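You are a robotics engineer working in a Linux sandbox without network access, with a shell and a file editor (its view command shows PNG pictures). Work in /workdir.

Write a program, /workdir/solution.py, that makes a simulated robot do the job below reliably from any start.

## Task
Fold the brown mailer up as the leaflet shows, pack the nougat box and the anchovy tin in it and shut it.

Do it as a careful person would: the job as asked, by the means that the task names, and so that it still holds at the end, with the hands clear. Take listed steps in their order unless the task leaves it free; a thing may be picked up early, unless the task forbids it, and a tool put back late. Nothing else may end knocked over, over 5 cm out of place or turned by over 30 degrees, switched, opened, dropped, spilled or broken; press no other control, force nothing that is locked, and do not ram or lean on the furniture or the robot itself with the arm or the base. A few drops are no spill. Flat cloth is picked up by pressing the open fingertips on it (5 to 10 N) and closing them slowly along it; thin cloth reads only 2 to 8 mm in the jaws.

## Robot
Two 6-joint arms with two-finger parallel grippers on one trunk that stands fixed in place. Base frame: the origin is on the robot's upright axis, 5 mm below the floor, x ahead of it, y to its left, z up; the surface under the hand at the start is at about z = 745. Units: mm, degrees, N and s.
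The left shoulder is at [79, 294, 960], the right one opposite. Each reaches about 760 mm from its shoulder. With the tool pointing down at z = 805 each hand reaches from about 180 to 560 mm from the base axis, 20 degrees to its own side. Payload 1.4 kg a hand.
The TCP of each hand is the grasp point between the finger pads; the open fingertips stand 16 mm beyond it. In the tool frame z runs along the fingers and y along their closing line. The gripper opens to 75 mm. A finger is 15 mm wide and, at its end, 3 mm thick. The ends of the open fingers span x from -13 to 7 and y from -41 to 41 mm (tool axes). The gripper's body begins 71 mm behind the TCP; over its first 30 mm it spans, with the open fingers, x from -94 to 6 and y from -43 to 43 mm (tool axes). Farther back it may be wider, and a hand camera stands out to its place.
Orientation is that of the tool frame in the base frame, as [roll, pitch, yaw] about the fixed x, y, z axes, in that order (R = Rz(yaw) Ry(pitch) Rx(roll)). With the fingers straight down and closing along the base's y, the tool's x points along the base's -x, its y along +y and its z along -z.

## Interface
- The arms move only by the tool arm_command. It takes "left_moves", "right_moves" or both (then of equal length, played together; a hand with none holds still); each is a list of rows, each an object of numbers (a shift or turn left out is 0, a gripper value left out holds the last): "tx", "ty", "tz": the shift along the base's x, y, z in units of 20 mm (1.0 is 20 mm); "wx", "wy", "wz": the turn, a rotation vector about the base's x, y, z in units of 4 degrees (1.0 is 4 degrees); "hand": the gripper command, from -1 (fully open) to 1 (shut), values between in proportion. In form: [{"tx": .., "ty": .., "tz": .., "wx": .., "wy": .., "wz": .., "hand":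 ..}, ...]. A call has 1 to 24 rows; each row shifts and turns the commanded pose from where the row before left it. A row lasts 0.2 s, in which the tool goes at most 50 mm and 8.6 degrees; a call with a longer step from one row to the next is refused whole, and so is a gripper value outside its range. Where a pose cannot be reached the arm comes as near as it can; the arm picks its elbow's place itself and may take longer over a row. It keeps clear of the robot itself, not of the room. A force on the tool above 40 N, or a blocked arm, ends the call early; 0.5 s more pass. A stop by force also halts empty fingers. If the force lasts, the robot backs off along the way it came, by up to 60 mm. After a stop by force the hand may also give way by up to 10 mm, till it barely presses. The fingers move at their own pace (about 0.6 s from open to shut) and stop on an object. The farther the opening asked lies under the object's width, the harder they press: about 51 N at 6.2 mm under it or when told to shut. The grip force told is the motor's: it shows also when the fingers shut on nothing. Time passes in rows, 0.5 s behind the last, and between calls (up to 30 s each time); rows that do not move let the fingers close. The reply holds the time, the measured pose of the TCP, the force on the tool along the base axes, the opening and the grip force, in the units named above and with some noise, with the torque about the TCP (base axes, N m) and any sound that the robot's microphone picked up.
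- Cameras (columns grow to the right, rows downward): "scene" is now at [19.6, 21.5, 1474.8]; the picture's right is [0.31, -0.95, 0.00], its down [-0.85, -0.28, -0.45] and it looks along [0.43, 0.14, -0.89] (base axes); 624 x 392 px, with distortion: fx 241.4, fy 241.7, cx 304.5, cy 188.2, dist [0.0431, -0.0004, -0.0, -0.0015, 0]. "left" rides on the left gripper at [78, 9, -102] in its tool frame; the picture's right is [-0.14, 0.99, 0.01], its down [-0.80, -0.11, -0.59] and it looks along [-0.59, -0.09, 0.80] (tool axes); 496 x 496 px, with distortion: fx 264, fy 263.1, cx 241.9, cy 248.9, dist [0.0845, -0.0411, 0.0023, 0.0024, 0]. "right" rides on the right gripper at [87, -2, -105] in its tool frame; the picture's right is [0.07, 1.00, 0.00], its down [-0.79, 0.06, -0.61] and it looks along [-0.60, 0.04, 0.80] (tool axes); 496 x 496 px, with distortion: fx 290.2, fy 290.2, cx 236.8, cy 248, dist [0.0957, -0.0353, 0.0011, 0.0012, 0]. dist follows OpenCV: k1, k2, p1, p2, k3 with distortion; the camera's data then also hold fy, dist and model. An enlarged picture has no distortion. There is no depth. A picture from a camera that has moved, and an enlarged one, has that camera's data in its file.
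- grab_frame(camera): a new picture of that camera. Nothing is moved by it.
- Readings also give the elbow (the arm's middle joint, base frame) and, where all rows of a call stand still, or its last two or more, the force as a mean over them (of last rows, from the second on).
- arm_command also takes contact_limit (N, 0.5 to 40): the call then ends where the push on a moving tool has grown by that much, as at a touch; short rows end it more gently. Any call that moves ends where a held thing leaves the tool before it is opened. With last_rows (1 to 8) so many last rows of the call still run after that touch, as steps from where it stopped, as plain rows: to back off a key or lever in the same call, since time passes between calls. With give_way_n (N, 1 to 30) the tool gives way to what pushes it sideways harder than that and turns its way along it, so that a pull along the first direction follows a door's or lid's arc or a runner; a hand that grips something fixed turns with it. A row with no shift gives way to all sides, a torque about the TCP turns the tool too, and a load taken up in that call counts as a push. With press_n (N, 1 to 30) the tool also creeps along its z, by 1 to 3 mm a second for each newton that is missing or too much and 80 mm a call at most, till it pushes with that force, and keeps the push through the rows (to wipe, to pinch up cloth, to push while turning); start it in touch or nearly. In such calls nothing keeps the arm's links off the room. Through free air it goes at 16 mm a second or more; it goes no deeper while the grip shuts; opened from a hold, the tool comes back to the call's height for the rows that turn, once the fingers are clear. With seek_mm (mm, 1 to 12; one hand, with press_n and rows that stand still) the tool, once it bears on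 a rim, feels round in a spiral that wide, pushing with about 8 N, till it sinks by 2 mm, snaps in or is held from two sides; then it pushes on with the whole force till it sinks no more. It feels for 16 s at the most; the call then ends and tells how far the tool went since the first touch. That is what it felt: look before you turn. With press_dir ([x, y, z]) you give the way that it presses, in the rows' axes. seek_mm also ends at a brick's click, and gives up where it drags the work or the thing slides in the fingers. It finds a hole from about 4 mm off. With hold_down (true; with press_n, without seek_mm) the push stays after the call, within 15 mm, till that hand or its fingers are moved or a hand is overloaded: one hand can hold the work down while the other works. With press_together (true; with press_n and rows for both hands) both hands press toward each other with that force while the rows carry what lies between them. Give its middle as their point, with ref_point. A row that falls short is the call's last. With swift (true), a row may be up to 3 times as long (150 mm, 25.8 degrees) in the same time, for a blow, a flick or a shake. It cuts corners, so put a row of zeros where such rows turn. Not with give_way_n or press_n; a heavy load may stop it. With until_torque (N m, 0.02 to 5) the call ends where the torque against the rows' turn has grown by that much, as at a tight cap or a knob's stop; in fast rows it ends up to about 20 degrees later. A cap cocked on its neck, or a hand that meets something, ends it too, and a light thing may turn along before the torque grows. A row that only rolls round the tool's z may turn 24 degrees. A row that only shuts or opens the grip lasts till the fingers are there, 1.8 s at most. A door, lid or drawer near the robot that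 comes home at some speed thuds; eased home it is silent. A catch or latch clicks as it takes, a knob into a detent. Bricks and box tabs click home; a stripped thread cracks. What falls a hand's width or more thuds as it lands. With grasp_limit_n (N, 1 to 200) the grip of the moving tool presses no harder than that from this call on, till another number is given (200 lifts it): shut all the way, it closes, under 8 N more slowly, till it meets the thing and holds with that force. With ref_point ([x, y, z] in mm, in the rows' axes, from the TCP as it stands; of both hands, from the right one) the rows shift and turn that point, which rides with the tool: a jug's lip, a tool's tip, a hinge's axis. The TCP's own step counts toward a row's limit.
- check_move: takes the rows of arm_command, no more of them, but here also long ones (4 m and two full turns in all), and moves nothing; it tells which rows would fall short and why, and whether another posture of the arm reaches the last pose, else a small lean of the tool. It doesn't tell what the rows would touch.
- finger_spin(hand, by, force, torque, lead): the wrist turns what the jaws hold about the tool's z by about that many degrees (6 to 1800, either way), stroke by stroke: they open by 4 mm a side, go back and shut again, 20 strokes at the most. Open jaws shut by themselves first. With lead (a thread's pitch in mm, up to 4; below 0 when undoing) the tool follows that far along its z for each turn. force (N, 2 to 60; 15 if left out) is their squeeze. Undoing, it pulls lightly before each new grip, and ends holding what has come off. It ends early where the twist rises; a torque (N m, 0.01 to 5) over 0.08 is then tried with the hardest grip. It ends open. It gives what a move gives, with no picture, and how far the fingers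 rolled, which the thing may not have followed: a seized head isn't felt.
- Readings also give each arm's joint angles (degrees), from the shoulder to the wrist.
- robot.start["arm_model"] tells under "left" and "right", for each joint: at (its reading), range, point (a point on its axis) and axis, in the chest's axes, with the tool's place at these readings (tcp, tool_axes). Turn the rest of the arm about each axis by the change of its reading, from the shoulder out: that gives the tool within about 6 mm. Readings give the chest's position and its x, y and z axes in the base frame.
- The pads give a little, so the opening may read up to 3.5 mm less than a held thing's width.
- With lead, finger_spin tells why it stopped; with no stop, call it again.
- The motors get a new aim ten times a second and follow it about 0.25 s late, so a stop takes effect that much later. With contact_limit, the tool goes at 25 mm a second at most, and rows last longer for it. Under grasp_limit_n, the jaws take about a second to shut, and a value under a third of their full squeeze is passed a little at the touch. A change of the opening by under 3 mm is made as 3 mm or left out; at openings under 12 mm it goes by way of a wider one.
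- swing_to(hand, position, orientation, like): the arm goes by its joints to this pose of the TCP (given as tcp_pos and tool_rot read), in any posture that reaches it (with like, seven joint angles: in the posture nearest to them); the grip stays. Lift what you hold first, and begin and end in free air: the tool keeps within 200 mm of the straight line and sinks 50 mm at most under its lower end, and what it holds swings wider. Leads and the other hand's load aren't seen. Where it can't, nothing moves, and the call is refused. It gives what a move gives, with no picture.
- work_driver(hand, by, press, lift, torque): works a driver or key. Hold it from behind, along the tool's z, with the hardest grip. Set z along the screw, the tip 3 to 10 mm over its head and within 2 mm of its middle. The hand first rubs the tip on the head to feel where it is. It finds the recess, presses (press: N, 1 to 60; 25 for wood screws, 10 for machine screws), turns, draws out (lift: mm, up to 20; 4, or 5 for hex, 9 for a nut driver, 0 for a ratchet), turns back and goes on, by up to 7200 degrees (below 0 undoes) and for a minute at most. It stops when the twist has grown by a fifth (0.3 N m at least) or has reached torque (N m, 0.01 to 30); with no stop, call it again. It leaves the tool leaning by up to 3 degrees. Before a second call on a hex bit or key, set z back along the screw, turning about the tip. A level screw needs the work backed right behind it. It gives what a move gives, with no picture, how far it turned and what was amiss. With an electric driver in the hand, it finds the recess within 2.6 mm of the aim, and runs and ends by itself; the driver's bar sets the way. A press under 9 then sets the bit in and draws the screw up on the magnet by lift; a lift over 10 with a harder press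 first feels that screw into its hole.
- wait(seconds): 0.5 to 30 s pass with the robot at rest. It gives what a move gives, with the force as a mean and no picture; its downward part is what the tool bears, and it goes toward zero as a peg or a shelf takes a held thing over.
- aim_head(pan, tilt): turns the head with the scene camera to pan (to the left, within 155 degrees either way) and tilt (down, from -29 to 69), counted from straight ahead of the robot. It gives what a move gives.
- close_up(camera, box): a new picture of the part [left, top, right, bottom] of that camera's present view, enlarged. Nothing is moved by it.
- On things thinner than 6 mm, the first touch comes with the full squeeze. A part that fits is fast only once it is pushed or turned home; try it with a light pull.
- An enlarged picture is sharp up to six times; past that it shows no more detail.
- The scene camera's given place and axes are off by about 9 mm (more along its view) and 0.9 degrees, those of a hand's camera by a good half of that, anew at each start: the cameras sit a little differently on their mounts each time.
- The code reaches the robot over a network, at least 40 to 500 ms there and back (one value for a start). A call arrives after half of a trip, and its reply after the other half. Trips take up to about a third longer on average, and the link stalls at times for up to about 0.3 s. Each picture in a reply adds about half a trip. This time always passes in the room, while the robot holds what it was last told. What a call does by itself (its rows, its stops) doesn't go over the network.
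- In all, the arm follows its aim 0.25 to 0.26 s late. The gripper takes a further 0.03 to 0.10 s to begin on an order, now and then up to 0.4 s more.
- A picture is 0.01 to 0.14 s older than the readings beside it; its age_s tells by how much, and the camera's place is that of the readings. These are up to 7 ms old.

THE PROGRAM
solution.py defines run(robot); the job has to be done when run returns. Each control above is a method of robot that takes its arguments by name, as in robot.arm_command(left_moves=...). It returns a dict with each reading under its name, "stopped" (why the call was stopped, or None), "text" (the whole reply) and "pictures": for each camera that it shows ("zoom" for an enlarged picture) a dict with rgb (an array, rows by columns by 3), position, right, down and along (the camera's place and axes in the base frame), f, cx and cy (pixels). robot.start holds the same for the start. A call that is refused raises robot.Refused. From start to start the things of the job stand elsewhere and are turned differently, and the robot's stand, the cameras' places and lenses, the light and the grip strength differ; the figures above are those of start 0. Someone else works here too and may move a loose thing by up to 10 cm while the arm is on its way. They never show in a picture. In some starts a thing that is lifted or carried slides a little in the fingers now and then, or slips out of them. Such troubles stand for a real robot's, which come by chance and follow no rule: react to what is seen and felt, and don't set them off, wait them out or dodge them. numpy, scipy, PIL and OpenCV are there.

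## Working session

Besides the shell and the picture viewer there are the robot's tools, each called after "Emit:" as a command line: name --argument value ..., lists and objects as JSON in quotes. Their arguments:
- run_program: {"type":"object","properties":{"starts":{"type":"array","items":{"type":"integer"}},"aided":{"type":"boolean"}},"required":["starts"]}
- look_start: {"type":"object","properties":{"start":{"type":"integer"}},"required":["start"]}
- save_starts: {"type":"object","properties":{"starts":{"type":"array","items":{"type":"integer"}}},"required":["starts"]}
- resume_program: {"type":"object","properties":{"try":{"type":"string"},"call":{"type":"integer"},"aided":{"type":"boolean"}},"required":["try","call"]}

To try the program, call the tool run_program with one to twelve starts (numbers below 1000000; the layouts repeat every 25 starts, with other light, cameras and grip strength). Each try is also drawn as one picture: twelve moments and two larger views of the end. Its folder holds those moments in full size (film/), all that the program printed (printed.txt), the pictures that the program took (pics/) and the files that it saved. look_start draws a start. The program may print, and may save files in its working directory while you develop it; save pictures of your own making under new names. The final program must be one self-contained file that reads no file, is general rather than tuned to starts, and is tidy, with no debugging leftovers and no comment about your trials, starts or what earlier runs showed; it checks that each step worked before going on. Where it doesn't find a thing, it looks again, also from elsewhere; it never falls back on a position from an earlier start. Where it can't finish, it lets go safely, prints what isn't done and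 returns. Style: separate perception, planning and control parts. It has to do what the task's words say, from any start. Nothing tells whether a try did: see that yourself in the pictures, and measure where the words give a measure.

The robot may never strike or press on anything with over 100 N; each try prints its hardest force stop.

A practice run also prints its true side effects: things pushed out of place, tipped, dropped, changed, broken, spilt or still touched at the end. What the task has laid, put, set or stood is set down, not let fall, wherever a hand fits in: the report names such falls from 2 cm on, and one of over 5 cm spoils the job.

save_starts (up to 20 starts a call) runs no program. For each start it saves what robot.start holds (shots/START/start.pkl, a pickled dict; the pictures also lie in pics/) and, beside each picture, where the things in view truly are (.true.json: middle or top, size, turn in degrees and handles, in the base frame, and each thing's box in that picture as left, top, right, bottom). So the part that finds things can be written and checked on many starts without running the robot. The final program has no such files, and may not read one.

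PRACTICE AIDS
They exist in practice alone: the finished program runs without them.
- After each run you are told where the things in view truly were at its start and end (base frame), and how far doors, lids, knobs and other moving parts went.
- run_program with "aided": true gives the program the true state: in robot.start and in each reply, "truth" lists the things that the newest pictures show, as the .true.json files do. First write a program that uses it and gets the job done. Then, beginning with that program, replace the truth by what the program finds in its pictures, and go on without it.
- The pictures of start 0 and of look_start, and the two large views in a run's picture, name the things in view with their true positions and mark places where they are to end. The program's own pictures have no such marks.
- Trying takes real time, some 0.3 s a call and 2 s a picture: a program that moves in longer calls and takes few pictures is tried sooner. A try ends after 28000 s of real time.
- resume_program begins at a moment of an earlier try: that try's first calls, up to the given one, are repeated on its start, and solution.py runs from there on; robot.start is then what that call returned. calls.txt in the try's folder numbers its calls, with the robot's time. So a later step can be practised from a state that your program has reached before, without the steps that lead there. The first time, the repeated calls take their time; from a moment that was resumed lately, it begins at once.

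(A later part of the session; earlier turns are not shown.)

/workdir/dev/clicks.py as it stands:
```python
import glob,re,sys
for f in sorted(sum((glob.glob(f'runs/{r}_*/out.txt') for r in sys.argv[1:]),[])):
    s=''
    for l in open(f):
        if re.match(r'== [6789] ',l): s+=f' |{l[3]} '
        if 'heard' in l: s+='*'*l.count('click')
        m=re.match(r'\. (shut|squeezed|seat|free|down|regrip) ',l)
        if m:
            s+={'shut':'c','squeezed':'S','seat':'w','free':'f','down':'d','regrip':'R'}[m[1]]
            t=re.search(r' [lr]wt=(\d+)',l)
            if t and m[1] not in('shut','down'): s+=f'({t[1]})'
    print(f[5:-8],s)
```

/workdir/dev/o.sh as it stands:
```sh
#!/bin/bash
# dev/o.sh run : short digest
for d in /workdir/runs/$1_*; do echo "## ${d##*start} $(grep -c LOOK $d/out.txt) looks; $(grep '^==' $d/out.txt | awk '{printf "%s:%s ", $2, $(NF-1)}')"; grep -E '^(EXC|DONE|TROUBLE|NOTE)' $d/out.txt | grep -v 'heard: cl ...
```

Emit:
run_program --starts '[1103,1206,2000,2102,2204,2305,2408,2509]' --aided true

```text
start 1103: the program ran to its end; ended at 1288 s after 707 calls; force stops 1, the hardest at 40 N; side effects: none; picture: runs/075_start1103/film.png
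truly, at the start (base frame, mm): brown mailer middle [375.0, -83.0, 743.0], turned -83.0 degrees; nougat box middle [499.0, 216.0, 750.0], turned 142.0 degrees; brown mailer inside top [379.0, -83.0, 745.0], turned -83.0 degrees; anchovy tin middle [349.0, -456.0, 752.0], turned 149.0 degrees; brown mailer left front ear middle [278.0, 19.0, 743.0], turned to -0.0 degrees (shut 90.0, open 0.0); brown mailer left wall top middle [356.0, 73.0, 743.0], turned to 0.0 degrees (shut 90.0, open 0.0); brown mailer left inner wall middle [352.0, 106.0, 743.0], turned to 0.0 degrees (shut 90.0, open 0.0); brown mailer left outer wall middle [360.0, 40.0, 743.0], turned to -0.0 degrees (shut 90.0, open 0.0); brown mailer right front ear middle [306.0, -206.0, 743.0], turned to -0.0 degrees (shut 90.0, open 0.0); brown mailer front wall middle [291.0, -94.0, 743.0], turned to 0.0 degrees (shut 90.0, open 0.0); brown mailer right outer wall middle [390.0, -206.0, 743.0], turned to -0.0 degrees (shut 90.0, open 0.0); brown mailer right wall top middle [394.0, -240.0, 743.0], turned to -0.0 degrees (shut 90.0, open 0.0); brown mailer left back ear middle [443.0, 40.0, 743.0], turned to 0.0 degrees (shut 90.0, open 0.0); brown mailer right inner wall middle [398.0, -273.0, 743.0], turned to 0.0 degrees (shut 90.0, open 0.0); brown mailer right back ear middle [471.0, -186.0, 743.0], turned to -0.0 degrees (shut 90.0, open 0.0); brown mailer back wall middle [459.0, -73.0, 743.0], turned to -0.0 degrees (shut 90.0, open 0.0)
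truly, at the end (base frame, mm): brown mailer left front ear middle [322.0, -25.0, 773.0], turned to 89.5 degrees (shut 90.0, open 0.0); brown mailer left wall top middle [322.0, 6.0, 805.0], turned to 82.1 degrees (shut 90.0, open 0.0); brown mailer front wall middle [412.0, -49.0, 773.0], turned to 89.4 degrees (shut 90.0, open 0.0); brown mailer tuck flap middle [412.0, -46.0, 773.0], turned to 88.1 degrees (shut 90.0, open 0.0); brown mailer left lid wing middle [331.0, 7.0, 780.0], turned to 91.5 degrees (shut 90.0, open 0.0); brown mailer left outer wall middle [318.0, 6.0, 774.0], turned to 89.6 degrees (shut 90.0, open 0.0); brown mailer left inner wall middle [326.0, 6.0, 775.0], turned to 97.2 degrees (shut 90.0, open 0.0); brown mailer lid middle [412.0, 6.0, 802.0], turned to 91.5 degrees (shut 90.0, open 0.0); brown mailer left back ear middle [322.0, 35.0, 772.0], turned to 89.5 degrees (shut 90.0, open 0.0); brown mailer right front ear middle [502.0, -25.0, 773.0], turned to 89.5 degrees (shut 90.0, open 0.0); piston middle [223.0, 640.0, 767.0], turned -96.0 degrees; brown mailer back wall middle [412.0, 59.0, 774.0], turned to 91.0 degrees (shut 90.0, open 0.0); brown mailer right wall top middle [502.0, 5.0, 805.0], turned to 83.6 degrees (shut 90.0, open 0.0); brown mailer right lid wing middle [494.0, 6.0, 779.0], turned to 89.0 degrees (shut 90.0, open 0.0); brown mailer right inner wall middle [498.0, 5.0, 775.0], turned to 95.7 degrees (shut 90.0, open 0.0); steel barrel middle [363.0, 678.0, 787.0], turned -155.0 degrees
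truly, parts that move: brown mailer left front ear turns from 90 (shut) to 0 (open) degrees: -0 at the start, -73.3 to 145.3 on the way, 89.5 at the end; brown mailer left wall top turns from 90 (shut) to 0 (open) degrees: 0 at the start, 0 to 99.6 on the way, 82.1 at the end; brown mailer left inner wall turns from 90 (shut) to 0 (open) degrees: 0 at the start, 0 to 106.7 on the way, 97.2 at the end; brown mailer left outer wall turns from 90 (shut) to 0 (open) degrees: -0 at the start, -0 to 90.4 on the way, 89.6 at the end; brown mailer right front ear turns from 90 (shut) to 0 (open) degrees: -0 at the start, -73.3 to 147 on the way, 89.5 at the end; brown mailer front wall turns from 90 (shut) to 0 (open) degrees: 0 at the start, 0 to 159.5 on the way, 89.4 at the end; brown mailer right outer wall turns from 90 (shut) to 0 (open) degrees: -0 at the start, -0 to 90.4 on the way, 89.6 at the end; brown mailer right wall top turns from 90 (shut) to 0 (open) degrees: -0 at the start, -0.1 to 98.6 on the way, 83.6 at the end

start 1206: the program ran to its end; ended at 1323 s after 708 calls; force stops 0; side effects: none; picture: runs/075_start1206/film.png
truly, at the start (base frame, mm): brown mailer middle [292.0, 138.0, 743.0], turned -70.0 degrees; nougat box middle [241.0, 533.0, 750.0], turned -19.0 degrees; brown mailer inside top [295.0, 139.0, 744.0], turned -70.0 degrees; anchovy tin middle [387.0, -98.0, 750.0], turned 12.0 degrees; brown mailer right front ear middle [251.0, 3.0, 743.0], turned to -0.0 degrees (shut 90.0, open 0.0); brown mailer right outer wall middle [333.0, 21.0, 743.0], turned to -0.0 degrees (shut 90.0, open 0.0); brown mailer left back ear middle [332.0, 273.0, 743.0], turned to 0.0 degrees (shut 90.0, open 0.0); brown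 mailer front wall middle [212.0, 109.0, 743.0], turned to 0.0 degrees (shut 90.0, open 0.0); brown mailer left inner wall middle [228.0, 318.0, 743.0], turned to 0.0 degrees (shut 90.0, open 0.0); brown mailer left wall top middle [239.0, 286.0, 743.0], turned to 0.0 degrees (shut 90.0, open 0.0); brown mailer right wall top middle [344.0, -11.0, 743.0], turned to 0.0 degrees (shut 90.0, open 0.0); brown mailer left outer wall middle [250.0, 254.0, 743.0], turned to -0.0 degrees (shut 90.0, open 0.0); brown mailer left lid wing middle [415.0, 292.0, 743.0], turned to 0.0 degrees (shut 90.0, open 0.0); brown mailer right inner wall middle [356.0, -42.0, 743.0], turned to 0.0 degrees (shut 90.0, open 0.0); brown mailer right back ear middle [408.0, 58.0, 743.0], turned to -0.0 degrees (shut 90.0, open 0.0); brown mailer back wall middle [371.0, 166.0, 743.0], turned to -0.0 degrees (shut 90.0, open 0.0)
truly, at the end (base frame, mm): brown mailer middle [395.0, 37.0, 743.0], turned -83.0 degrees; nougat box middle [237.0, 602.0, 750.0], turned 0.0 degrees; brown mailer inside top [399.0, 38.0, 744.0], turned -83.0 degrees; anchovy tin middle [564.0, 479.0, 750.0], turned 0.0 degrees; brown mailer left inner wall middle [371.0, 227.0, 743.0], turned to 0.0 degrees (shut 90.0, open 0.0); brown mailer right wall top middle [407.0, -52.0, 804.0], turned to 85.8 degrees (shut 90.0, open 0.0); brown mailer right front ear middle [376.0, -56.0, 772.0], turned to 89.5 degrees (shut 90.0, open 0.0); brown mailer left wall top middle [375.0, 194.0, 743.0], turned to 0.0 degrees (shut 90.0, open 0.0); brown mailer left lid wing middle [471.0, 152.0, 843.0], turned to 0.1 degrees (shut 90.0, open 0.0); brown mailer right outer wall middle [407.0, -56.0, 773.0], turned to 89.5 degrees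 (shut 90.0, open 0.0); brown mailer right inner wall middle [406.0, -48.0, 774.0], turned to 93.5 degrees (shut 90.0, open 0.0); brown mailer left front ear middle [353.0, 124.0, 772.0], turned to 86.7 degrees (shut 90.0, open 0.0); brown mailer left outer wall middle [379.0, 160.0, 743.0], turned to 0.0 degrees (shut 90.0, open 0.0); brown mailer right lid wing middle [497.0, -55.0, 843.0], turned to 0.0 degrees (shut 90.0, open 0.0); brown mailer right back ear middle [437.0, -48.0, 772.0], turned to 89.5 degrees (shut 90.0, open 0.0); brown mailer left back ear middle [414.0, 132.0, 772.0], turned to 84.8 degrees (shut 90.0, open 0.0)
truly, parts that move: brown mailer right front ear turns from 90 (shut) to 0 (open) degrees: -0 at the start, -73.7 to 148.1 on the way, 89.5 at the end; brown mailer right outer wall turns from 90 (shut) to 0 (open) degrees: -0 at the start, -0 to 90.4 on the way, 89.5 at the end; brown mailer left back ear turns from 90 (shut) to 0 (open) degrees: 0 at the start, -71 to 144.7 on the way, 84.8 at the end; brown mailer front wall turns from 90 (shut) to 0 (open) degrees: 0 at the start, 0 to 159.6 on the way, 88.4 at the end; brown mailer left inner wall turns from 90 (shut) to 0 (open) degrees: 0 at the start, 0 to 0 on the way, 0 at the end; brown mailer left wall top turns from 90 (shut) to 0 (open) degrees: 0 at the start, 0 to 0 on the way, 0 at the end; brown mailer right wall top turns from 90 (shut) to 0 (open) degrees: 0 at the start, -0.1 to 98.9 on the way, 85.8 at the end; brown mailer left outer wall turns from 90 (shut) to 0 (open) degrees: -0 at the start, -0 to 0.4 on the way, 0 at the end

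start 2000: the program ran to its end; ended at 1469 s after 744 calls; force stops 0; side effects: none; picture: runs/075_start2000/film.png
truly, at the start (base frame, mm): brown mailer middle [375.0, 78.0, 747.0], turned -71.0 degrees; nougat box middle [330.0, 462.0, 754.0], turned 44.0 degrees; brown mailer inside top [379.0, 80.0, 748.0], turned -71.0 degrees; anchovy tin middle [382.0, -292.0, 755.0], turned 9.0 degrees; brown mailer right front ear middle [334.0, -56.0, 747.0], turned to -0.0 degrees (shut 90.0, open 0.0); brown mailer right outer wall middle [416.0, -39.0, 747.0], turned to -0.0 degrees (shut 90.0, open 0.0); brown mailer right wall top middle [427.0, -71.0, 747.0], turned to 0.0 degrees (shut 90.0, open 0.0); brown mailer right inner wall middle [438.0, -102.0, 747.0], turned to 0.0 degrees (shut 90.0, open 0.0); brown mailer front wall middle [296.0, 51.0, 747.0], turned to 0.0 degrees (shut 90.0, open 0.0); brown mailer right back ear middle [491.0, -2.0, 747.0], turned to -0.0 degrees (shut 90.0, open 0.0); brown mailer left front ear middle [259.0, 158.0, 747.0], turned to -0.0 degrees (shut 90.0, open 0.0); brown mailer left outer wall middle [334.0, 195.0, 747.0], turned to -0.0 degrees (shut 90.0, open 0.0); brown mailer left wall top middle [323.0, 227.0, 747.0], turned to 0.0 degrees (shut 90.0, open 0.0); brown mailer left inner wall middle [312.0, 259.0, 747.0], turned to 0.0 degrees (shut 90.0, open 0.0); brown mailer back wall middle [455.0, 106.0, 747.0], turned to -0.0 degrees (shut 90.0, open 0.0); brown mailer left back ear middle [416.0, 213.0, 747.0], turned to 0.0 degrees (shut 90.0, open 0.0)
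truly, at the end (base frame, mm): brown mailer left front ear middle [313.0, -30.0, 776.0], turned to 89.5 degrees (shut 90.0, open 0.0); brown mailer left wall top middle [313.0, 0.0, 808.0], turned to 82.3 degrees (shut 90.0, open 0.0); brown mailer front wall middle [403.0, -54.0, 777.0], turned to 89.2 degrees (shut 90.0, open 0.0); brown mailer tuck flap middle [403.0, -51.0, 776.0], turned to 88.2 degrees (shut 90.0, open 0.0); brown mailer left lid wing middle [322.0, 1.0, 783.0], turned to 92.1 degrees (shut 90.0, open 0.0); brown mailer left inner wall middle [317.0, 0.0, 779.0], turned to 97.0 degrees (shut 90.0, open 0.0); brown mailer left outer wall middle [310.0, 0.0, 777.0], turned to 89.6 degrees (shut 90.0, open 0.0); brown mailer lid middle [403.0, 0.0, 805.0], turned to 91.3 degrees (shut 90.0, open 0.0); brown mailer left back ear middle [313.0, 30.0, 775.0], turned to 89.5 degrees (shut 90.0, open 0.0); brown mailer right front ear middle [493.0, -31.0, 776.0], turned to 89.5 degrees (shut 90.0, open 0.0); brown mailer right wall top middle [493.0, 0.0, 808.0], turned to 77.5 degrees (shut 90.0, open 0.0); brown mailer back wall middle [403.0, 53.0, 777.0], turned to 91.2 degrees (shut 90.0, open 0.0); brown mailer right lid wing middle [485.0, 1.0, 783.0], turned to 91.6 degrees (shut 90.0, open 0.0); brown mailer right inner wall middle [490.0, 0.0, 779.0], turned to 101.6 degrees (shut 90.0, open 0.0); mailer leaflet middle [630.0, -290.0, 878.0], turned -102.0 degrees; brown mailer right outer wall middle [497.0, 0.0, 777.0], turned to 89.7 degrees (shut 90.0, open 0.0)
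truly, parts that move: brown mailer right front ear turns from 90 (shut) to 0 (open) degrees: -0 at the start, -77 to 150.1 on the way, 89.5 at the end; brown mailer right outer wall turns from 90 (shut) to 0 (open) degrees: -0 at the start, -0 to 90.4 on the way, 89.7 at the end; brown mailer right wall top turns from 90 (shut) to 0 (open) degrees: 0 at the start, -1.4 to 80.2 on the way, 77.5 at the end; brown mailer right inner wall turns from 90 (shut) to 0 (open) degrees: 0 at the start, -1.4 to 107.3 on the way, 101.6 at the end; brown mailer front wall turns from 90 (shut) to 0 (open) degrees: 0 at the start, 0 to 160.6 on the way, 89.2 at the end; brown mailer right back ear turns from 90 (shut) to 0 (open) degrees: -0 at the start, -72.9 to 148.9 on the way, 89.5 at the end; brown mailer left front ear turns from 90 (shut) to 0 (open) degrees: -0 at the start, -77 to 148.1 on the way, 89.5 at the end; brown mailer left outer wall turns from 90 (shut) to 0 (open) degrees: -0 at the start, -0 to 90.4 on the way, 89.6 at the end

start 2102: the program ran to its end; ended at 1393 s after 811 calls; force stops 0; side effects: none; picture: runs/075_start2102/film.png
truly, at the start (base frame, mm): brown mailer middle [462.0, 202.0, 738.0], turned -100.0 degrees; nougat box middle [468.0, 491.0, 745.0], turned 17.0 degrees; brown mailer inside top [465.0, 201.0, 740.0], turned -100.0 degrees; anchovy tin middle [459.0, -78.0, 746.0], turned 162.0 degrees; brown mailer left front ear middle [400.0, 329.0, 738.0], turned to -0.0 degrees (shut 90.0, open 0.0); brown mailer right front ear middle [359.0, 105.0, 738.0], turned to -0.0 degrees (shut 90.0, open 0.0); brown mailer right inner wall middle [427.0, 14.0, 738.0], turned to 0.0 degrees (shut 90.0, open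 0.0); brown mailer left inner wall middle [496.0, 390.0, 738.0], turned to 0.0 degrees (shut 90.0, open 0.0); brown mailer right wall top middle [433.0, 47.0, 738.0], turned to 0.0 degrees (shut 90.0, open 0.0); brown mailer left wall top middle [490.0, 357.0, 738.0], turned to 0.0 degrees (shut 90.0, open 0.0); brown mailer left outer wall middle [484.0, 324.0, 738.0], turned to -0.0 degrees (shut 90.0, open 0.0); brown mailer right outer wall middle [439.0, 80.0, 738.0], turned to -0.0 degrees (shut 90.0, open 0.0); brown mailer front wall middle [379.0, 217.0, 738.0], turned to 0.0 degrees (shut 90.0, open 0.0); brown mailer right back ear middle [523.0, 75.0, 738.0], turned to -0.0 degrees (shut 90.0, open 0.0); brown mailer left back ear middle [564.0, 299.0, 738.0], turned to 0.0 degrees (shut 90.0, open 0.0); brown mailer back wall middle [545.0, 187.0, 738.0], turned to -0.0 degrees (shut 90.0, open 0.0)
truly, at the end (base frame, mm): brown mailer left wall top middle [347.0, 8.0, 800.0], turned to 82.1 degrees (shut 90.0, open 0.0); brown mailer front wall middle [437.0, -46.0, 768.0], turned to 89.2 degrees (shut 90.0, open 0.0); brown mailer tuck flap middle [437.0, -43.0, 768.0], turned to 88.2 degrees (shut 90.0, open 0.0); brown mailer left lid wing middle [355.0, 9.0, 775.0], turned to 89.2 degrees (shut 90.0, open 0.0); brown mailer left outer wall middle [343.0, 8.0, 769.0], turned to 89.6 degrees (shut 90.0, open 0.0); brown mailer left inner wall middle [350.0, 8.0, 770.0], turned to 97.2 degrees (shut 90.0, open 0.0); brown mailer lid middle [437.0, 8.0, 797.0], turned to 91.4 degrees (shut 90.0, open 0.0); brown mailer right front ear middle [527.0, -23.0, 768.0], turned to 89.5 degrees (shut 90.0, open 0.0); brown mailer right wall top middle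 [527.0, 8.0, 800.0], turned to 77.8 degrees (shut 90.0, open 0.0); brown mailer back wall middle [437.0, 61.0, 769.0], turned to 91.2 degrees (shut 90.0, open 0.0); brown mailer right lid wing middle [519.0, 9.0, 774.0], turned to 90.7 degrees (shut 90.0, open 0.0); brown mailer right inner wall middle [523.0, 8.0, 771.0], turned to 101.3 degrees (shut 90.0, open 0.0); brown mailer right outer wall middle [530.0, 8.0, 769.0], turned to 89.7 degrees (shut 90.0, open 0.0)
truly, parts that move: brown mailer left front ear turns from 90 (shut) to 0 (open) degrees: -0 at the start, -71.2 to 143.2 on the way, 89.5 at the end; brown mailer right front ear turns from 90 (shut) to 0 (open) degrees: -0 at the start, -71.2 to 145.3 on the way, 89.5 at the end; brown mailer right inner wall turns from 90 (shut) to 0 (open) degrees: 0 at the start, 0 to 107.2 on the way, 101.3 at the end; brown mailer left inner wall turns from 90 (shut) to 0 (open) degrees: 0 at the start, 0 to 110.9 on the way, 97.2 at the end; brown mailer right wall top turns from 90 (shut) to 0 (open) degrees: 0 at the start, 0 to 80.2 on the way, 77.8 at the end; brown mailer left wall top turns from 90 (shut) to 0 (open) degrees: 0 at the start, 0 to 99.4 on the way, 82.1 at the end; brown mailer left outer wall turns from 90 (shut) to 0 (open) degrees: -0 at the start, -0.1 to 90.4 on the way, 89.6 at the end; brown mailer right outer wall turns from 90 (shut) to 0 (open) degrees: -0 at the start, -0 to 90.4 on the way, 89.7 at the end

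start 2204: the program ran to its end; ended at 1294 s after 759 calls; force stops 0; side effects: none; picture: runs/075_start2204/film.png
truly, at the start (base frame, mm): brown mailer middle [405.0, 171.0, 734.0], turned -174.0 degrees; nougat box middle [393.0, 462.0, 741.0], turned 31.0 degrees; brown mailer inside top [406.0, 167.0, 736.0], turned -174.0 degrees; anchovy tin middle [382.0, -194.0, 743.0], turned 121.0 degrees; brown mailer right lid wing middle [320.0, -7.0, 734.0], turned to 0.0 degrees (shut 90.0, open 0.0); brown mailer right front ear middle [283.0, 241.0, 734.0], turned to -0.0 degrees (shut 90.0, open 0.0); brown mailer front wall middle [396.0, 254.0, 734.0], turned to 0.0 degrees (shut 90.0, open 0.0); brown mailer right back ear middle [301.0, 76.0, 734.0], turned to 0.0 degrees (shut 90.0, open 0.0); brown mailer lid middle [423.0, 4.0, 734.0], turned to -0.0 degrees (shut 90.0, open 0.0); brown mailer right outer wall middle [282.0, 157.0, 734.0], turned to -0.0 degrees (shut 90.0, open 0.0); brown mailer tuck flap middle [432.0, -75.0, 734.0], turned to -0.0 degrees (shut 90.0, open 0.0); brown mailer right wall top middle [248.0, 154.0, 734.0], turned to -0.0 degrees (shut 90.0, open 0.0); brown mailer right inner wall middle [215.0, 150.0, 734.0], turned to -0.0 degrees (shut 90.0, open 0.0); brown mailer back wall middle [415.0, 86.0, 734.0], turned to -0.0 degrees (shut 90.0, open 0.0); brown mailer left front ear middle [510.0, 265.0, 734.0], turned to -0.0 degrees (shut 90.0, open 0.0); brown mailer left outer wall middle [529.0, 184.0, 734.0], turned to -0.0 degrees (shut 90.0, open 0.0)
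truly, at the end (base frame, mm): brown mailer left wall top middle [323.0, 4.0, 796.0], turned to 82.6 degrees (shut 90.0, open 0.0); brown mailer front wall middle [414.0, -49.0, 764.0], turned to 89.3 degrees (shut 90.0, open 0.0); brown mailer tuck flap middle [414.0, -46.0, 764.0], turned to 88.1 degrees (shut 90.0, open 0.0); brown mailer left lid wing middle [332.0, 5.0, 771.0], turned to 91.1 degrees (shut 90.0, open 0.0); brown mailer left outer wall middle [320.0, 4.0, 765.0], turned to 89.6 degrees (shut 90.0, open 0.0); brown mailer left inner wall middle [327.0, 4.0, 766.0], turned to 96.7 degrees (shut 90.0, open 0.0); brown mailer lid middle [413.0, 6.0, 793.0], turned to 91.5 degrees (shut 90.0, open 0.0); brown mailer left back ear middle [323.0, 33.0, 763.0], turned to 89.5 degrees (shut 90.0, open 0.0); brown mailer right front ear middle [504.0, -24.0, 764.0], turned to 89.5 degrees (shut 90.0, open 0.0); brown mailer right wall top middle [503.0, 7.0, 796.0], turned to 84.8 degrees (shut 90.0, open 0.0); brown mailer back wall middle [412.0, 59.0, 765.0], turned to 91.1 degrees (shut 90.0, open 0.0); mailer leaflet middle [637.0, -276.0, 865.0], turned -100.0 degrees; brown mailer right lid wing middle [494.0, 8.0, 771.0], turned to 92.9 degrees (shut 90.0, open 0.0); brown mailer right inner wall middle [500.0, 7.0, 766.0], turned to 94.5 degrees (shut 90.0, open 0.0); brown mailer right outer wall middle [507.0, 7.0, 765.0], turned to 89.6 degrees (shut 90.0, open 0.0)
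truly, parts that move: brown mailer right lid wing turns from 90 (shut) to 0 (open) degrees: 0 at the start, 0 to 160.5 on the way, 92.9 at the end; brown mailer right front ear turns from 90 (shut) to 0 (open) degrees: -0 at the start, -74 to 147.4 on the way, 89.5 at the end; brown mailer front wall turns from 90 (shut) to 0 (open) degrees: 0 at the start, 0 to 159.7 on the way, 89.3 at the end; brown mailer right back ear turns from 90 (shut) to 0 (open) degrees: 0 at the start, -74.8 to 149.3 on the way, 89.5 at the end; brown mailer lid turns from 90 (shut) to 0 (open) degrees: -0 at the start, -99.8 to 91.5 on the way, 91.5 at the end; brown mailer right outer wall turns from 90 (shut) to 0 (open) degrees: -0 at the start, -0 to 90.4 on the way, 89.6 at the end; brown mailer tuck flap turns from 90 (shut) to 0 (open) degrees: -0 at the start, -12.7 to 118.2 on the way, 88.1 at the end; brown mailer right wall top turns from 90 (shut) to 0 (open) degrees: -0 at the start, -0 to 99.4 on the way, 84.8 at the end

start 2305: the program ran to its end; ended at 1166 s after 725 calls; force stops 1, the hardest at 40 N; side effects: none; picture: runs/075_start2305/film.png
truly, at the start (base frame, mm): brown mailer middle [450.0, -121.0, 748.0], turned -107.0 degrees; nougat box middle [595.0, 168.0, 755.0], turned 126.0 degrees; brown mailer inside top [454.0, -122.0, 750.0], turned -107.0 degrees; anchovy tin middle [374.0, -380.0, 756.0], turned -35.0 degrees; brown mailer right front ear middle [337.0, -205.0, 748.0], turned to -0.0 degrees (shut 90.0, open 0.0); brown mailer right inner wall middle [394.0, -304.0, 748.0], turned to 0.0 degrees (shut 90.0, open 0.0); brown mailer right wall top middle [404.0, -272.0, 748.0], turned to 0.0 degrees (shut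 90.0, open 0.0); brown mailer right outer wall middle [414.0, -239.0, 748.0], turned to -0.0 degrees (shut 90.0, open 0.0); brown mailer front wall middle [370.0, -96.0, 748.0], turned to 0.0 degrees (shut 90.0, open 0.0); brown mailer right back ear middle [496.0, -254.0, 748.0], turned to -0.0 degrees (shut 90.0, open 0.0); piston middle [388.0, 671.0, 771.0], turned -46.0 degrees; brown mailer back wall middle [531.0, -146.0, 748.0], turned to -0.0 degrees (shut 90.0, open 0.0); brown mailer right lid wing middle [580.0, -270.0, 748.0], turned to 0.0 degrees (shut 90.0, open 0.0); steel barrel middle [528.0, 643.0, 792.0], turned -44.0 degrees; brown mailer left front ear middle [404.0, 12.0, 748.0], turned to -0.0 degrees (shut 90.0, open 0.0); brown mailer left outer wall middle [487.0, -2.0, 748.0], turned to -0.0 degrees (shut 90.0, open 0.0)
truly, at the end (base frame, mm): brown mailer middle [434.0, 3.0, 748.0], turned -93.0 degrees; nougat box middle [649.0, 357.0, 755.0], turned 151.0 degrees; brown mailer inside top [438.0, 3.0, 750.0], turned -93.0 degrees; anchovy tin middle [384.0, -455.0, 756.0], turned -30.0 degrees; brown mailer right wall top middle [429.0, -87.0, 810.0], turned to 81.5 degrees (shut 90.0, open 0.0); brown mailer right outer wall middle [429.0, -90.0, 779.0], turned to 89.6 degrees (shut 90.0, open 0.0); brown mailer right inner wall middle [429.0, -83.0, 780.0], turned to 97.8 degrees (shut 90.0, open 0.0); brown mailer right lid wing middle [515.0, -106.0, 850.0], turned to 0.1 degrees (shut 90.0, open 0.0); brown mailer front wall middle [380.0, 6.0, 778.0], turned to 89.5 degrees (shut 90.0, open 0.0); brown mailer left wall top middle [438.0, 93.0, 809.0], turned to 88.7 degrees (shut 90.0, open 0.0); brown mailer left front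 ear middle [408.0, 95.0, 777.0], turned to 89.5 degrees (shut 90.0, open 0.0); brown mailer lid middle [521.0, -2.0, 849.0], turned to -40.1 degrees (shut 90.0, open 0.0); brown mailer left outer wall middle [439.0, 96.0, 779.0], turned to 89.6 degrees (shut 90.0, open 0.0); brown mailer left inner wall middle [438.0, 90.0, 779.0], turned to 91.7 degrees (shut 90.0, open 0.0); brown mailer back wall middle [487.0, 0.0, 779.0], turned to 90.4 degrees (shut 90.0, open 0.0); brown mailer left lid wing middle [527.0, 103.0, 850.0], turned to -0.5 degrees (shut 90.0, open 0.0)
truly, parts that move: brown mailer right front ear turns from 90 (shut) to 0 (open) degrees: -0 at the start, -73.5 to 145.8 on the way, 89.5 at the end; brown mailer right inner wall turns from 90 (shut) to 0 (open) degrees: 0 at the start, 0 to 105 on the way, 97.8 at the end; brown mailer right wall top turns from 90 (shut) to 0 (open) degrees: 0 at the start, 0 to 99.6 on the way, 81.5 at the end; brown mailer right outer wall turns from 90 (shut) to 0 (open) degrees: -0 at the start, -0 to 90.5 on the way, 89.6 at the end; brown mailer front wall turns from 90 (shut) to 0 (open) degrees: 0 at the start, 0 to 159.6 on the way, 89.5 at the end; brown mailer right back ear turns from 90 (shut) to 0 (open) degrees: -0 at the start, -74.7 to 145 on the way, 89.5 at the end; brown mailer back wall turns from 90 (shut) to 0 (open) degrees: -0 at the start, -0 to 159.9 on the way, 90.4 at the end; brown mailer right lid wing turns from 90 (shut) to 0 (open) degrees: 0 at the start, 0 to 0.1 on the way, 0.1 at the end

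start 2408: the program ran to its end; ended at 1344 s after 723 calls; force stops 0; side effects: none; picture: runs/075_start2408/film.png
truly, at the start (base frame, mm): brown mailer middle [414.0, 80.0, 739.0], turned -63.0 degrees; nougat box middle [394.0, 475.0, 746.0], turned 127.0 degrees; brown mailer inside top [417.0, 82.0, 740.0], turned -63.0 degrees; anchovy tin middle [470.0, -245.0, 747.0], turned -9.0 degrees; steel barrel middle [186.0, 756.0, 786.0], turned -86.0 degrees; piston middle [106.0, 773.0, 762.0], turned -80.0 degrees; brown mailer left inner wall middle [328.0, 251.0, 739.0], turned to 0.0 degrees (shut 90.0, open 0.0); mailer leaflet middle [711.0, -250.0, 870.0], turned -96.0 degrees; brown mailer left wall top middle [343.0, 221.0, 739.0], turned to 0.0 degrees (shut 90.0, open 0.0); brown mailer right inner wall middle [500.0, -91.0, 739.0], turned to 0.0 degrees (shut 90.0, open 0.0); brown mailer left back ear middle [437.0, 219.0, 739.0], turned to 0.0 degrees (shut 90.0, open 0.0); brown mailer left outer wall middle [358.0, 191.0, 739.0], turned to -0.0 degrees (shut 90.0, open 0.0)
truly, at the end (base frame, mm): brown mailer left front ear middle [318.0, -21.0, 768.0], turned to 89.5 degrees (shut 90.0, open 0.0); brown mailer left wall top middle [318.0, 9.0, 801.0], turned to 82.2 degrees (shut 90.0, open 0.0); brown mailer front wall middle [409.0, -44.0, 769.0], turned to 89.4 degrees (shut 90.0, open 0.0); brown mailer tuck flap middle [409.0, -41.0, 768.0], turned to 88.1 degrees (shut 90.0, open 0.0); brown mailer left lid wing middle [327.0, 10.0, 775.0], turned to 91.9 degrees (shut 90.0, open 0.0); brown mailer left inner wall middle [321.0, 9.0, 771.0], turned to 97.0 degrees (shut 90.0, open 0.0); brown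 mailer left outer wall middle [314.0, 9.0, 770.0], turned to 89.6 degrees (shut 90.0, open 0.0); brown mailer lid middle [408.0, 11.0, 798.0], turned to 91.5 degrees (shut 90.0, open 0.0); brown mailer right front ear middle [498.0, -19.0, 768.0], turned to 89.5 degrees (shut 90.0, open 0.0); brown mailer right wall top middle [498.0, 12.0, 800.0], turned to 84.0 degrees (shut 90.0, open 0.0); brown mailer back wall middle [407.0, 64.0, 770.0], turned to 91.1 degrees (shut 90.0, open 0.0); brown mailer right lid wing middle [490.0, 13.0, 775.0], turned to 90.8 degrees (shut 90.0, open 0.0); brown mailer right inner wall middle [494.0, 12.0, 771.0], turned to 95.3 degrees (shut 90.0, open 0.0); brown mailer right outer wall middle [501.0, 12.0, 770.0], turned to 89.6 degrees (shut 90.0, open 0.0); mailer leaflet middle [711.0, -250.0, 870.0], turned -96.0 degrees
truly, parts that move: brown mailer left inner wall turns from 90 (shut) to 0 (open) degrees: 0 at the start, -1.3 to 107.6 on the way, 97 at the end; brown mailer left wall top turns from 90 (shut) to 0 (open) degrees: 0 at the start, -1.3 to 99.7 on the way, 82.2 at the end; brown mailer right inner wall turns from 90 (shut) to 0 (open) degrees: 0 at the start, -1.2 to 106.4 on the way, 95.3 at the end; brown mailer left back ear turns from 90 (shut) to 0 (open) degrees: 0 at the start, -74.2 to 145.4 on the way, 89.5 at the end; brown mailer left outer wall turns from 90 (shut) to 0 (open) degrees: -0 at the start, -0 to 90.4 on the way, 89.6 at the end; brown mailer left front ear turns from 90 (shut) to 0 (open) degrees: -0 at the start, -74.7 to 146.6 on the way, 89.5 at the end; brown mailer left lid wing turns from 90 (shut) to 0 (open) degrees: 0 at the start, -0.4 to 157.7 on the way, 91.9 at the end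; brown mailer front wall turns from 90 (shut) to 0 (open) degrees: 0 at the start, 0 to 160 on the way, 89.4 at the end

start 2509: the program ran to its end; ended at 1284 s after 739 calls; force stops 0; side effects: none; picture: runs/075_start2509/film.png
truly, at the start (base frame, mm): brown mailer middle [362.0, 42.0, 746.0], turned -78.0 degrees; nougat box middle [373.0, -394.0, 753.0], turned 135.0 degrees; brown mailer inside top [366.0, 43.0, 747.0], turned -78.0 degrees; anchovy tin middle [453.0, 316.0, 755.0], turned -49.0 degrees; brown mailer right front ear middle [304.0, -86.0, 746.0], turned to -0.0 degrees (shut 90.0, open 0.0); brown mailer right wall top middle [394.0, -112.0, 746.0], turned to -0.0 degrees (shut 90.0, open 0.0); brown mailer right inner wall middle [401.0, -145.0, 746.0], turned to 0.0 degrees (shut 90.0, open 0.0); brown mailer right outer wall middle [388.0, -79.0, 746.0], turned to -0.0 degrees (shut 90.0, open 0.0); brown mailer left front ear middle [258.0, 137.0, 746.0], turned to -0.0 degrees (shut 90.0, open 0.0); brown mailer front wall middle [280.0, 25.0, 746.0], turned to 0.0 degrees (shut 90.0, open 0.0); brown mailer left outer wall middle [337.0, 164.0, 746.0], turned to -0.0 degrees (shut 90.0, open 0.0); brown mailer left wall top middle [330.0, 197.0, 746.0], turned to 0.0 degrees (shut 90.0, open 0.0); brown mailer left inner wall middle [324.0, 230.0, 746.0], turned to 0.0 degrees (shut 90.0, open 0.0); brown mailer right back ear middle [467.0, -52.0, 746.0], turned to 0.0 degrees (shut 90.0, open 0.0); brown mailer left back ear middle [421.0, 171.0, 746.0], turned to 0.0 degrees (shut 90.0, open 0.0); brown mailer back wall middle [445.0, 60.0, 746.0], turned to -0.0 degrees (shut 90.0, open 0.0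)
truly, at the end (base frame, mm): brown mailer left front ear middle [320.0, -21.0, 775.0], turned to 89.5 degrees (shut 90.0, open 0.0); brown mailer left wall top middle [320.0, 9.0, 807.0], turned to 82.5 degrees (shut 90.0, open 0.0); brown mailer front wall middle [410.0, -46.0, 776.0], turned to 89.4 degrees (shut 90.0, open 0.0); brown mailer tuck flap middle [410.0, -43.0, 775.0], turned to 88.1 degrees (shut 90.0, open 0.0); brown mailer left lid wing middle [328.0, 10.0, 782.0], turned to 89.8 degrees (shut 90.0, open 0.0); brown mailer left inner wall middle [324.0, 9.0, 778.0], turned to 96.7 degrees (shut 90.0, open 0.0); brown mailer left outer wall middle [316.0, 9.0, 776.0], turned to 89.6 degrees (shut 90.0, open 0.0); brown mailer lid middle [410.0, 9.0, 804.0], turned to 91.5 degrees (shut 90.0, open 0.0); brown mailer left back ear middle [320.0, 39.0, 774.0], turned to 89.5 degrees (shut 90.0, open 0.0); steel barrel middle [326.0, 645.0, 793.0], turned -144.0 degrees; brown mailer right front ear middle [500.0, -23.0, 775.0], turned to 89.5 degrees (shut 90.0, open 0.0); brown mailer right wall top middle [500.0, 8.0, 807.0], turned to 83.8 degrees (shut 90.0, open 0.0); brown mailer back wall middle [410.0, 62.0, 776.0], turned to 91.1 degrees (shut 90.0, open 0.0); brown mailer right lid wing middle [492.0, 9.0, 782.0], turned to 89.9 degrees (shut 90.0, open 0.0); brown mailer right inner wall middle [496.0, 8.0, 777.0], turned to 95.5 degrees (shut 90.0, open 0.0); brown mailer right outer wall middle [504.0, 8.0, 776.0], turned to 89.6 degrees (shut 90.0, open 0.0)
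truly, parts that move: brown mailer right front ear turns from 90 (shut) to 0 (open) degrees: -0 at the start, -72.7 to 147.3 on the way, 89.5 at the end; brown mailer right wall top turns from 90 (shut) to 0 (open) degrees: -0 at the start, -0.1 to 98.5 on the way, 83.8 at the end; brown mailer right inner wall turns from 90 (shut) to 0 (open) degrees: 0 at the start, 0 to 106.7 on the way, 95.5 at the end; brown mailer right outer wall turns from 90 (shut) to 0 (open) degrees: -0 at the start, -0 to 90.4 on the way, 89.6 at the end; brown mailer left front ear turns from 90 (shut) to 0 (open) degrees: -0 at the start, -72.7 to 147.4 on the way, 89.5 at the end; brown mailer front wall turns from 90 (shut) to 0 (open) degrees: 0 at the start, 0 to 159.3 on the way, 89.4 at the end; brown mailer left outer wall turns from 90 (shut) to 0 (open) degrees: -0 at the start, -0 to 90.4 on the way, 89.6 at the end; brown mailer left wall top turns from 90 (shut) to 0 (open) degrees: 0 at the start, -1.4 to 99.7 on the way, 82.5 at the end
```

```bash
cd /workdir; dev/o.sh 075 12 | grep -v "left the tool\|forearm leant"; sed -i "s/|down|top) /|down|regrip) /; s/'top':'T'/'regrip':'R'/" dev/clicks.py; python3 dev/clicks.py 075
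```

```text
## 1103 23 looks; 0:t0 1:t132 2:t189 3:t291 4:t407 5:t547 6:t754 7:t862 8:t963 9:t1042 10:t1106 11:t1165 12:t1224 
NOTE 496 ['stopped in row 1 (left hand): the force on the tool passed its limit at 40 N '] ['operation', 'roll_side']
TROUBLE a move was cut short: stopped in row 1 (left hand): the force on the tool passed its limit
DONE
## 1206 24 looks; 0:t0 1:t145 2:t270 3:t393 4:t623 5:t778 6:t1006 
EXC Trouble('it did not take') ['<lambda>:1729', 'roll_in:1989', 'achieve:1754']
## 2000 24 looks; 0:t0 1:t148 2:t271 3:t344 4:t468 5:t620 6:t851 7:t1033 8:t1122 9:t1206 10:t1272 11:t1340 12:t1399 
DONE
## 2102 27 looks; 0:t0 1:t123 2:t226 3:t371 4:t482 5:t624 6:t823 7:t996 8:t1077 9:t1155 10:t1217 11:t1278 12:t1331 
DONE
## 2204 26 looks; 0:t0 1:t122 2:t220 3:t352 4:t460 5:t595 6:t786 7:t887 8:t964 9:t1058 10:t1121 11:t1180 12:t1232 
DONE
## 2305 23 looks; 0:t0 1:t120 2:t227 3:t329 4:t429 5:t570 6:t768 7:t885 
NOTE 242 ['stopped in row 2 (left hand): the force on the tool passed its limit at 40 N '] ['achieve', 'pry_up']
TROUBLE a move was cut short: stopped in row 2 (left hand): the force on the tool passed its limit
EXC Trouble('it did not take') ['<lambda>:1730', 'roll_in:1989', 'achieve:1754']
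## 2408 23 looks; 0:t0 1:t132 2:t254 3:t294 4:t462 5:t604 6:t814 7:t923 8:t1015 9:t1096 10:t1160 11:t1224 12:t1279 
DONE
## 2509 24 looks; 0:t0 1:t127 2:t229 3:t310 4:t421 5:t556 6:t750 7:t872 8:t970 9:t1047 10:t1110 11:t1166 12:t1223 
DONE
075_start1103  |6 d** |7 dcSR(79)www**cS(81)f |8  |9 
075_start1206  |6 dcSR(79)wwwcSR(81)wwwcSRwwwfwww(84)RwwwR(85)wwwwwwwww
075_start2000  |6 dcS(73)wwwcSwww(74)cSwwwfw**w(80) |7 dcSw**w(81)f |8  |9 
075_start2102  |6 dcS(73)RwwwcSRwwwcSR(75)wwwfww(79)**w |7 dcS(69)R(74)w**w(81)f |8  |9 
075_start2204  |6 d**cSf |7 d**cSf |8  |9 
075_start2305  |6 dcS(75)Rww(78)w(80)c**Sf |7 dcSR(79)wwwcSwwwcSRwwwfR(83)wwwRwwwR(86)wwwwww(87)wwwwww(89)
075_start2408  |6 dcS(74)w**w(80)f |7 dcSR(78)w**w(80)f |8  |9 
075_start2509  |6 dcS(74)R(78)wwwc**S(80)f |7 dcS(75)R(79)www**cSf(81) |8  |9 
```

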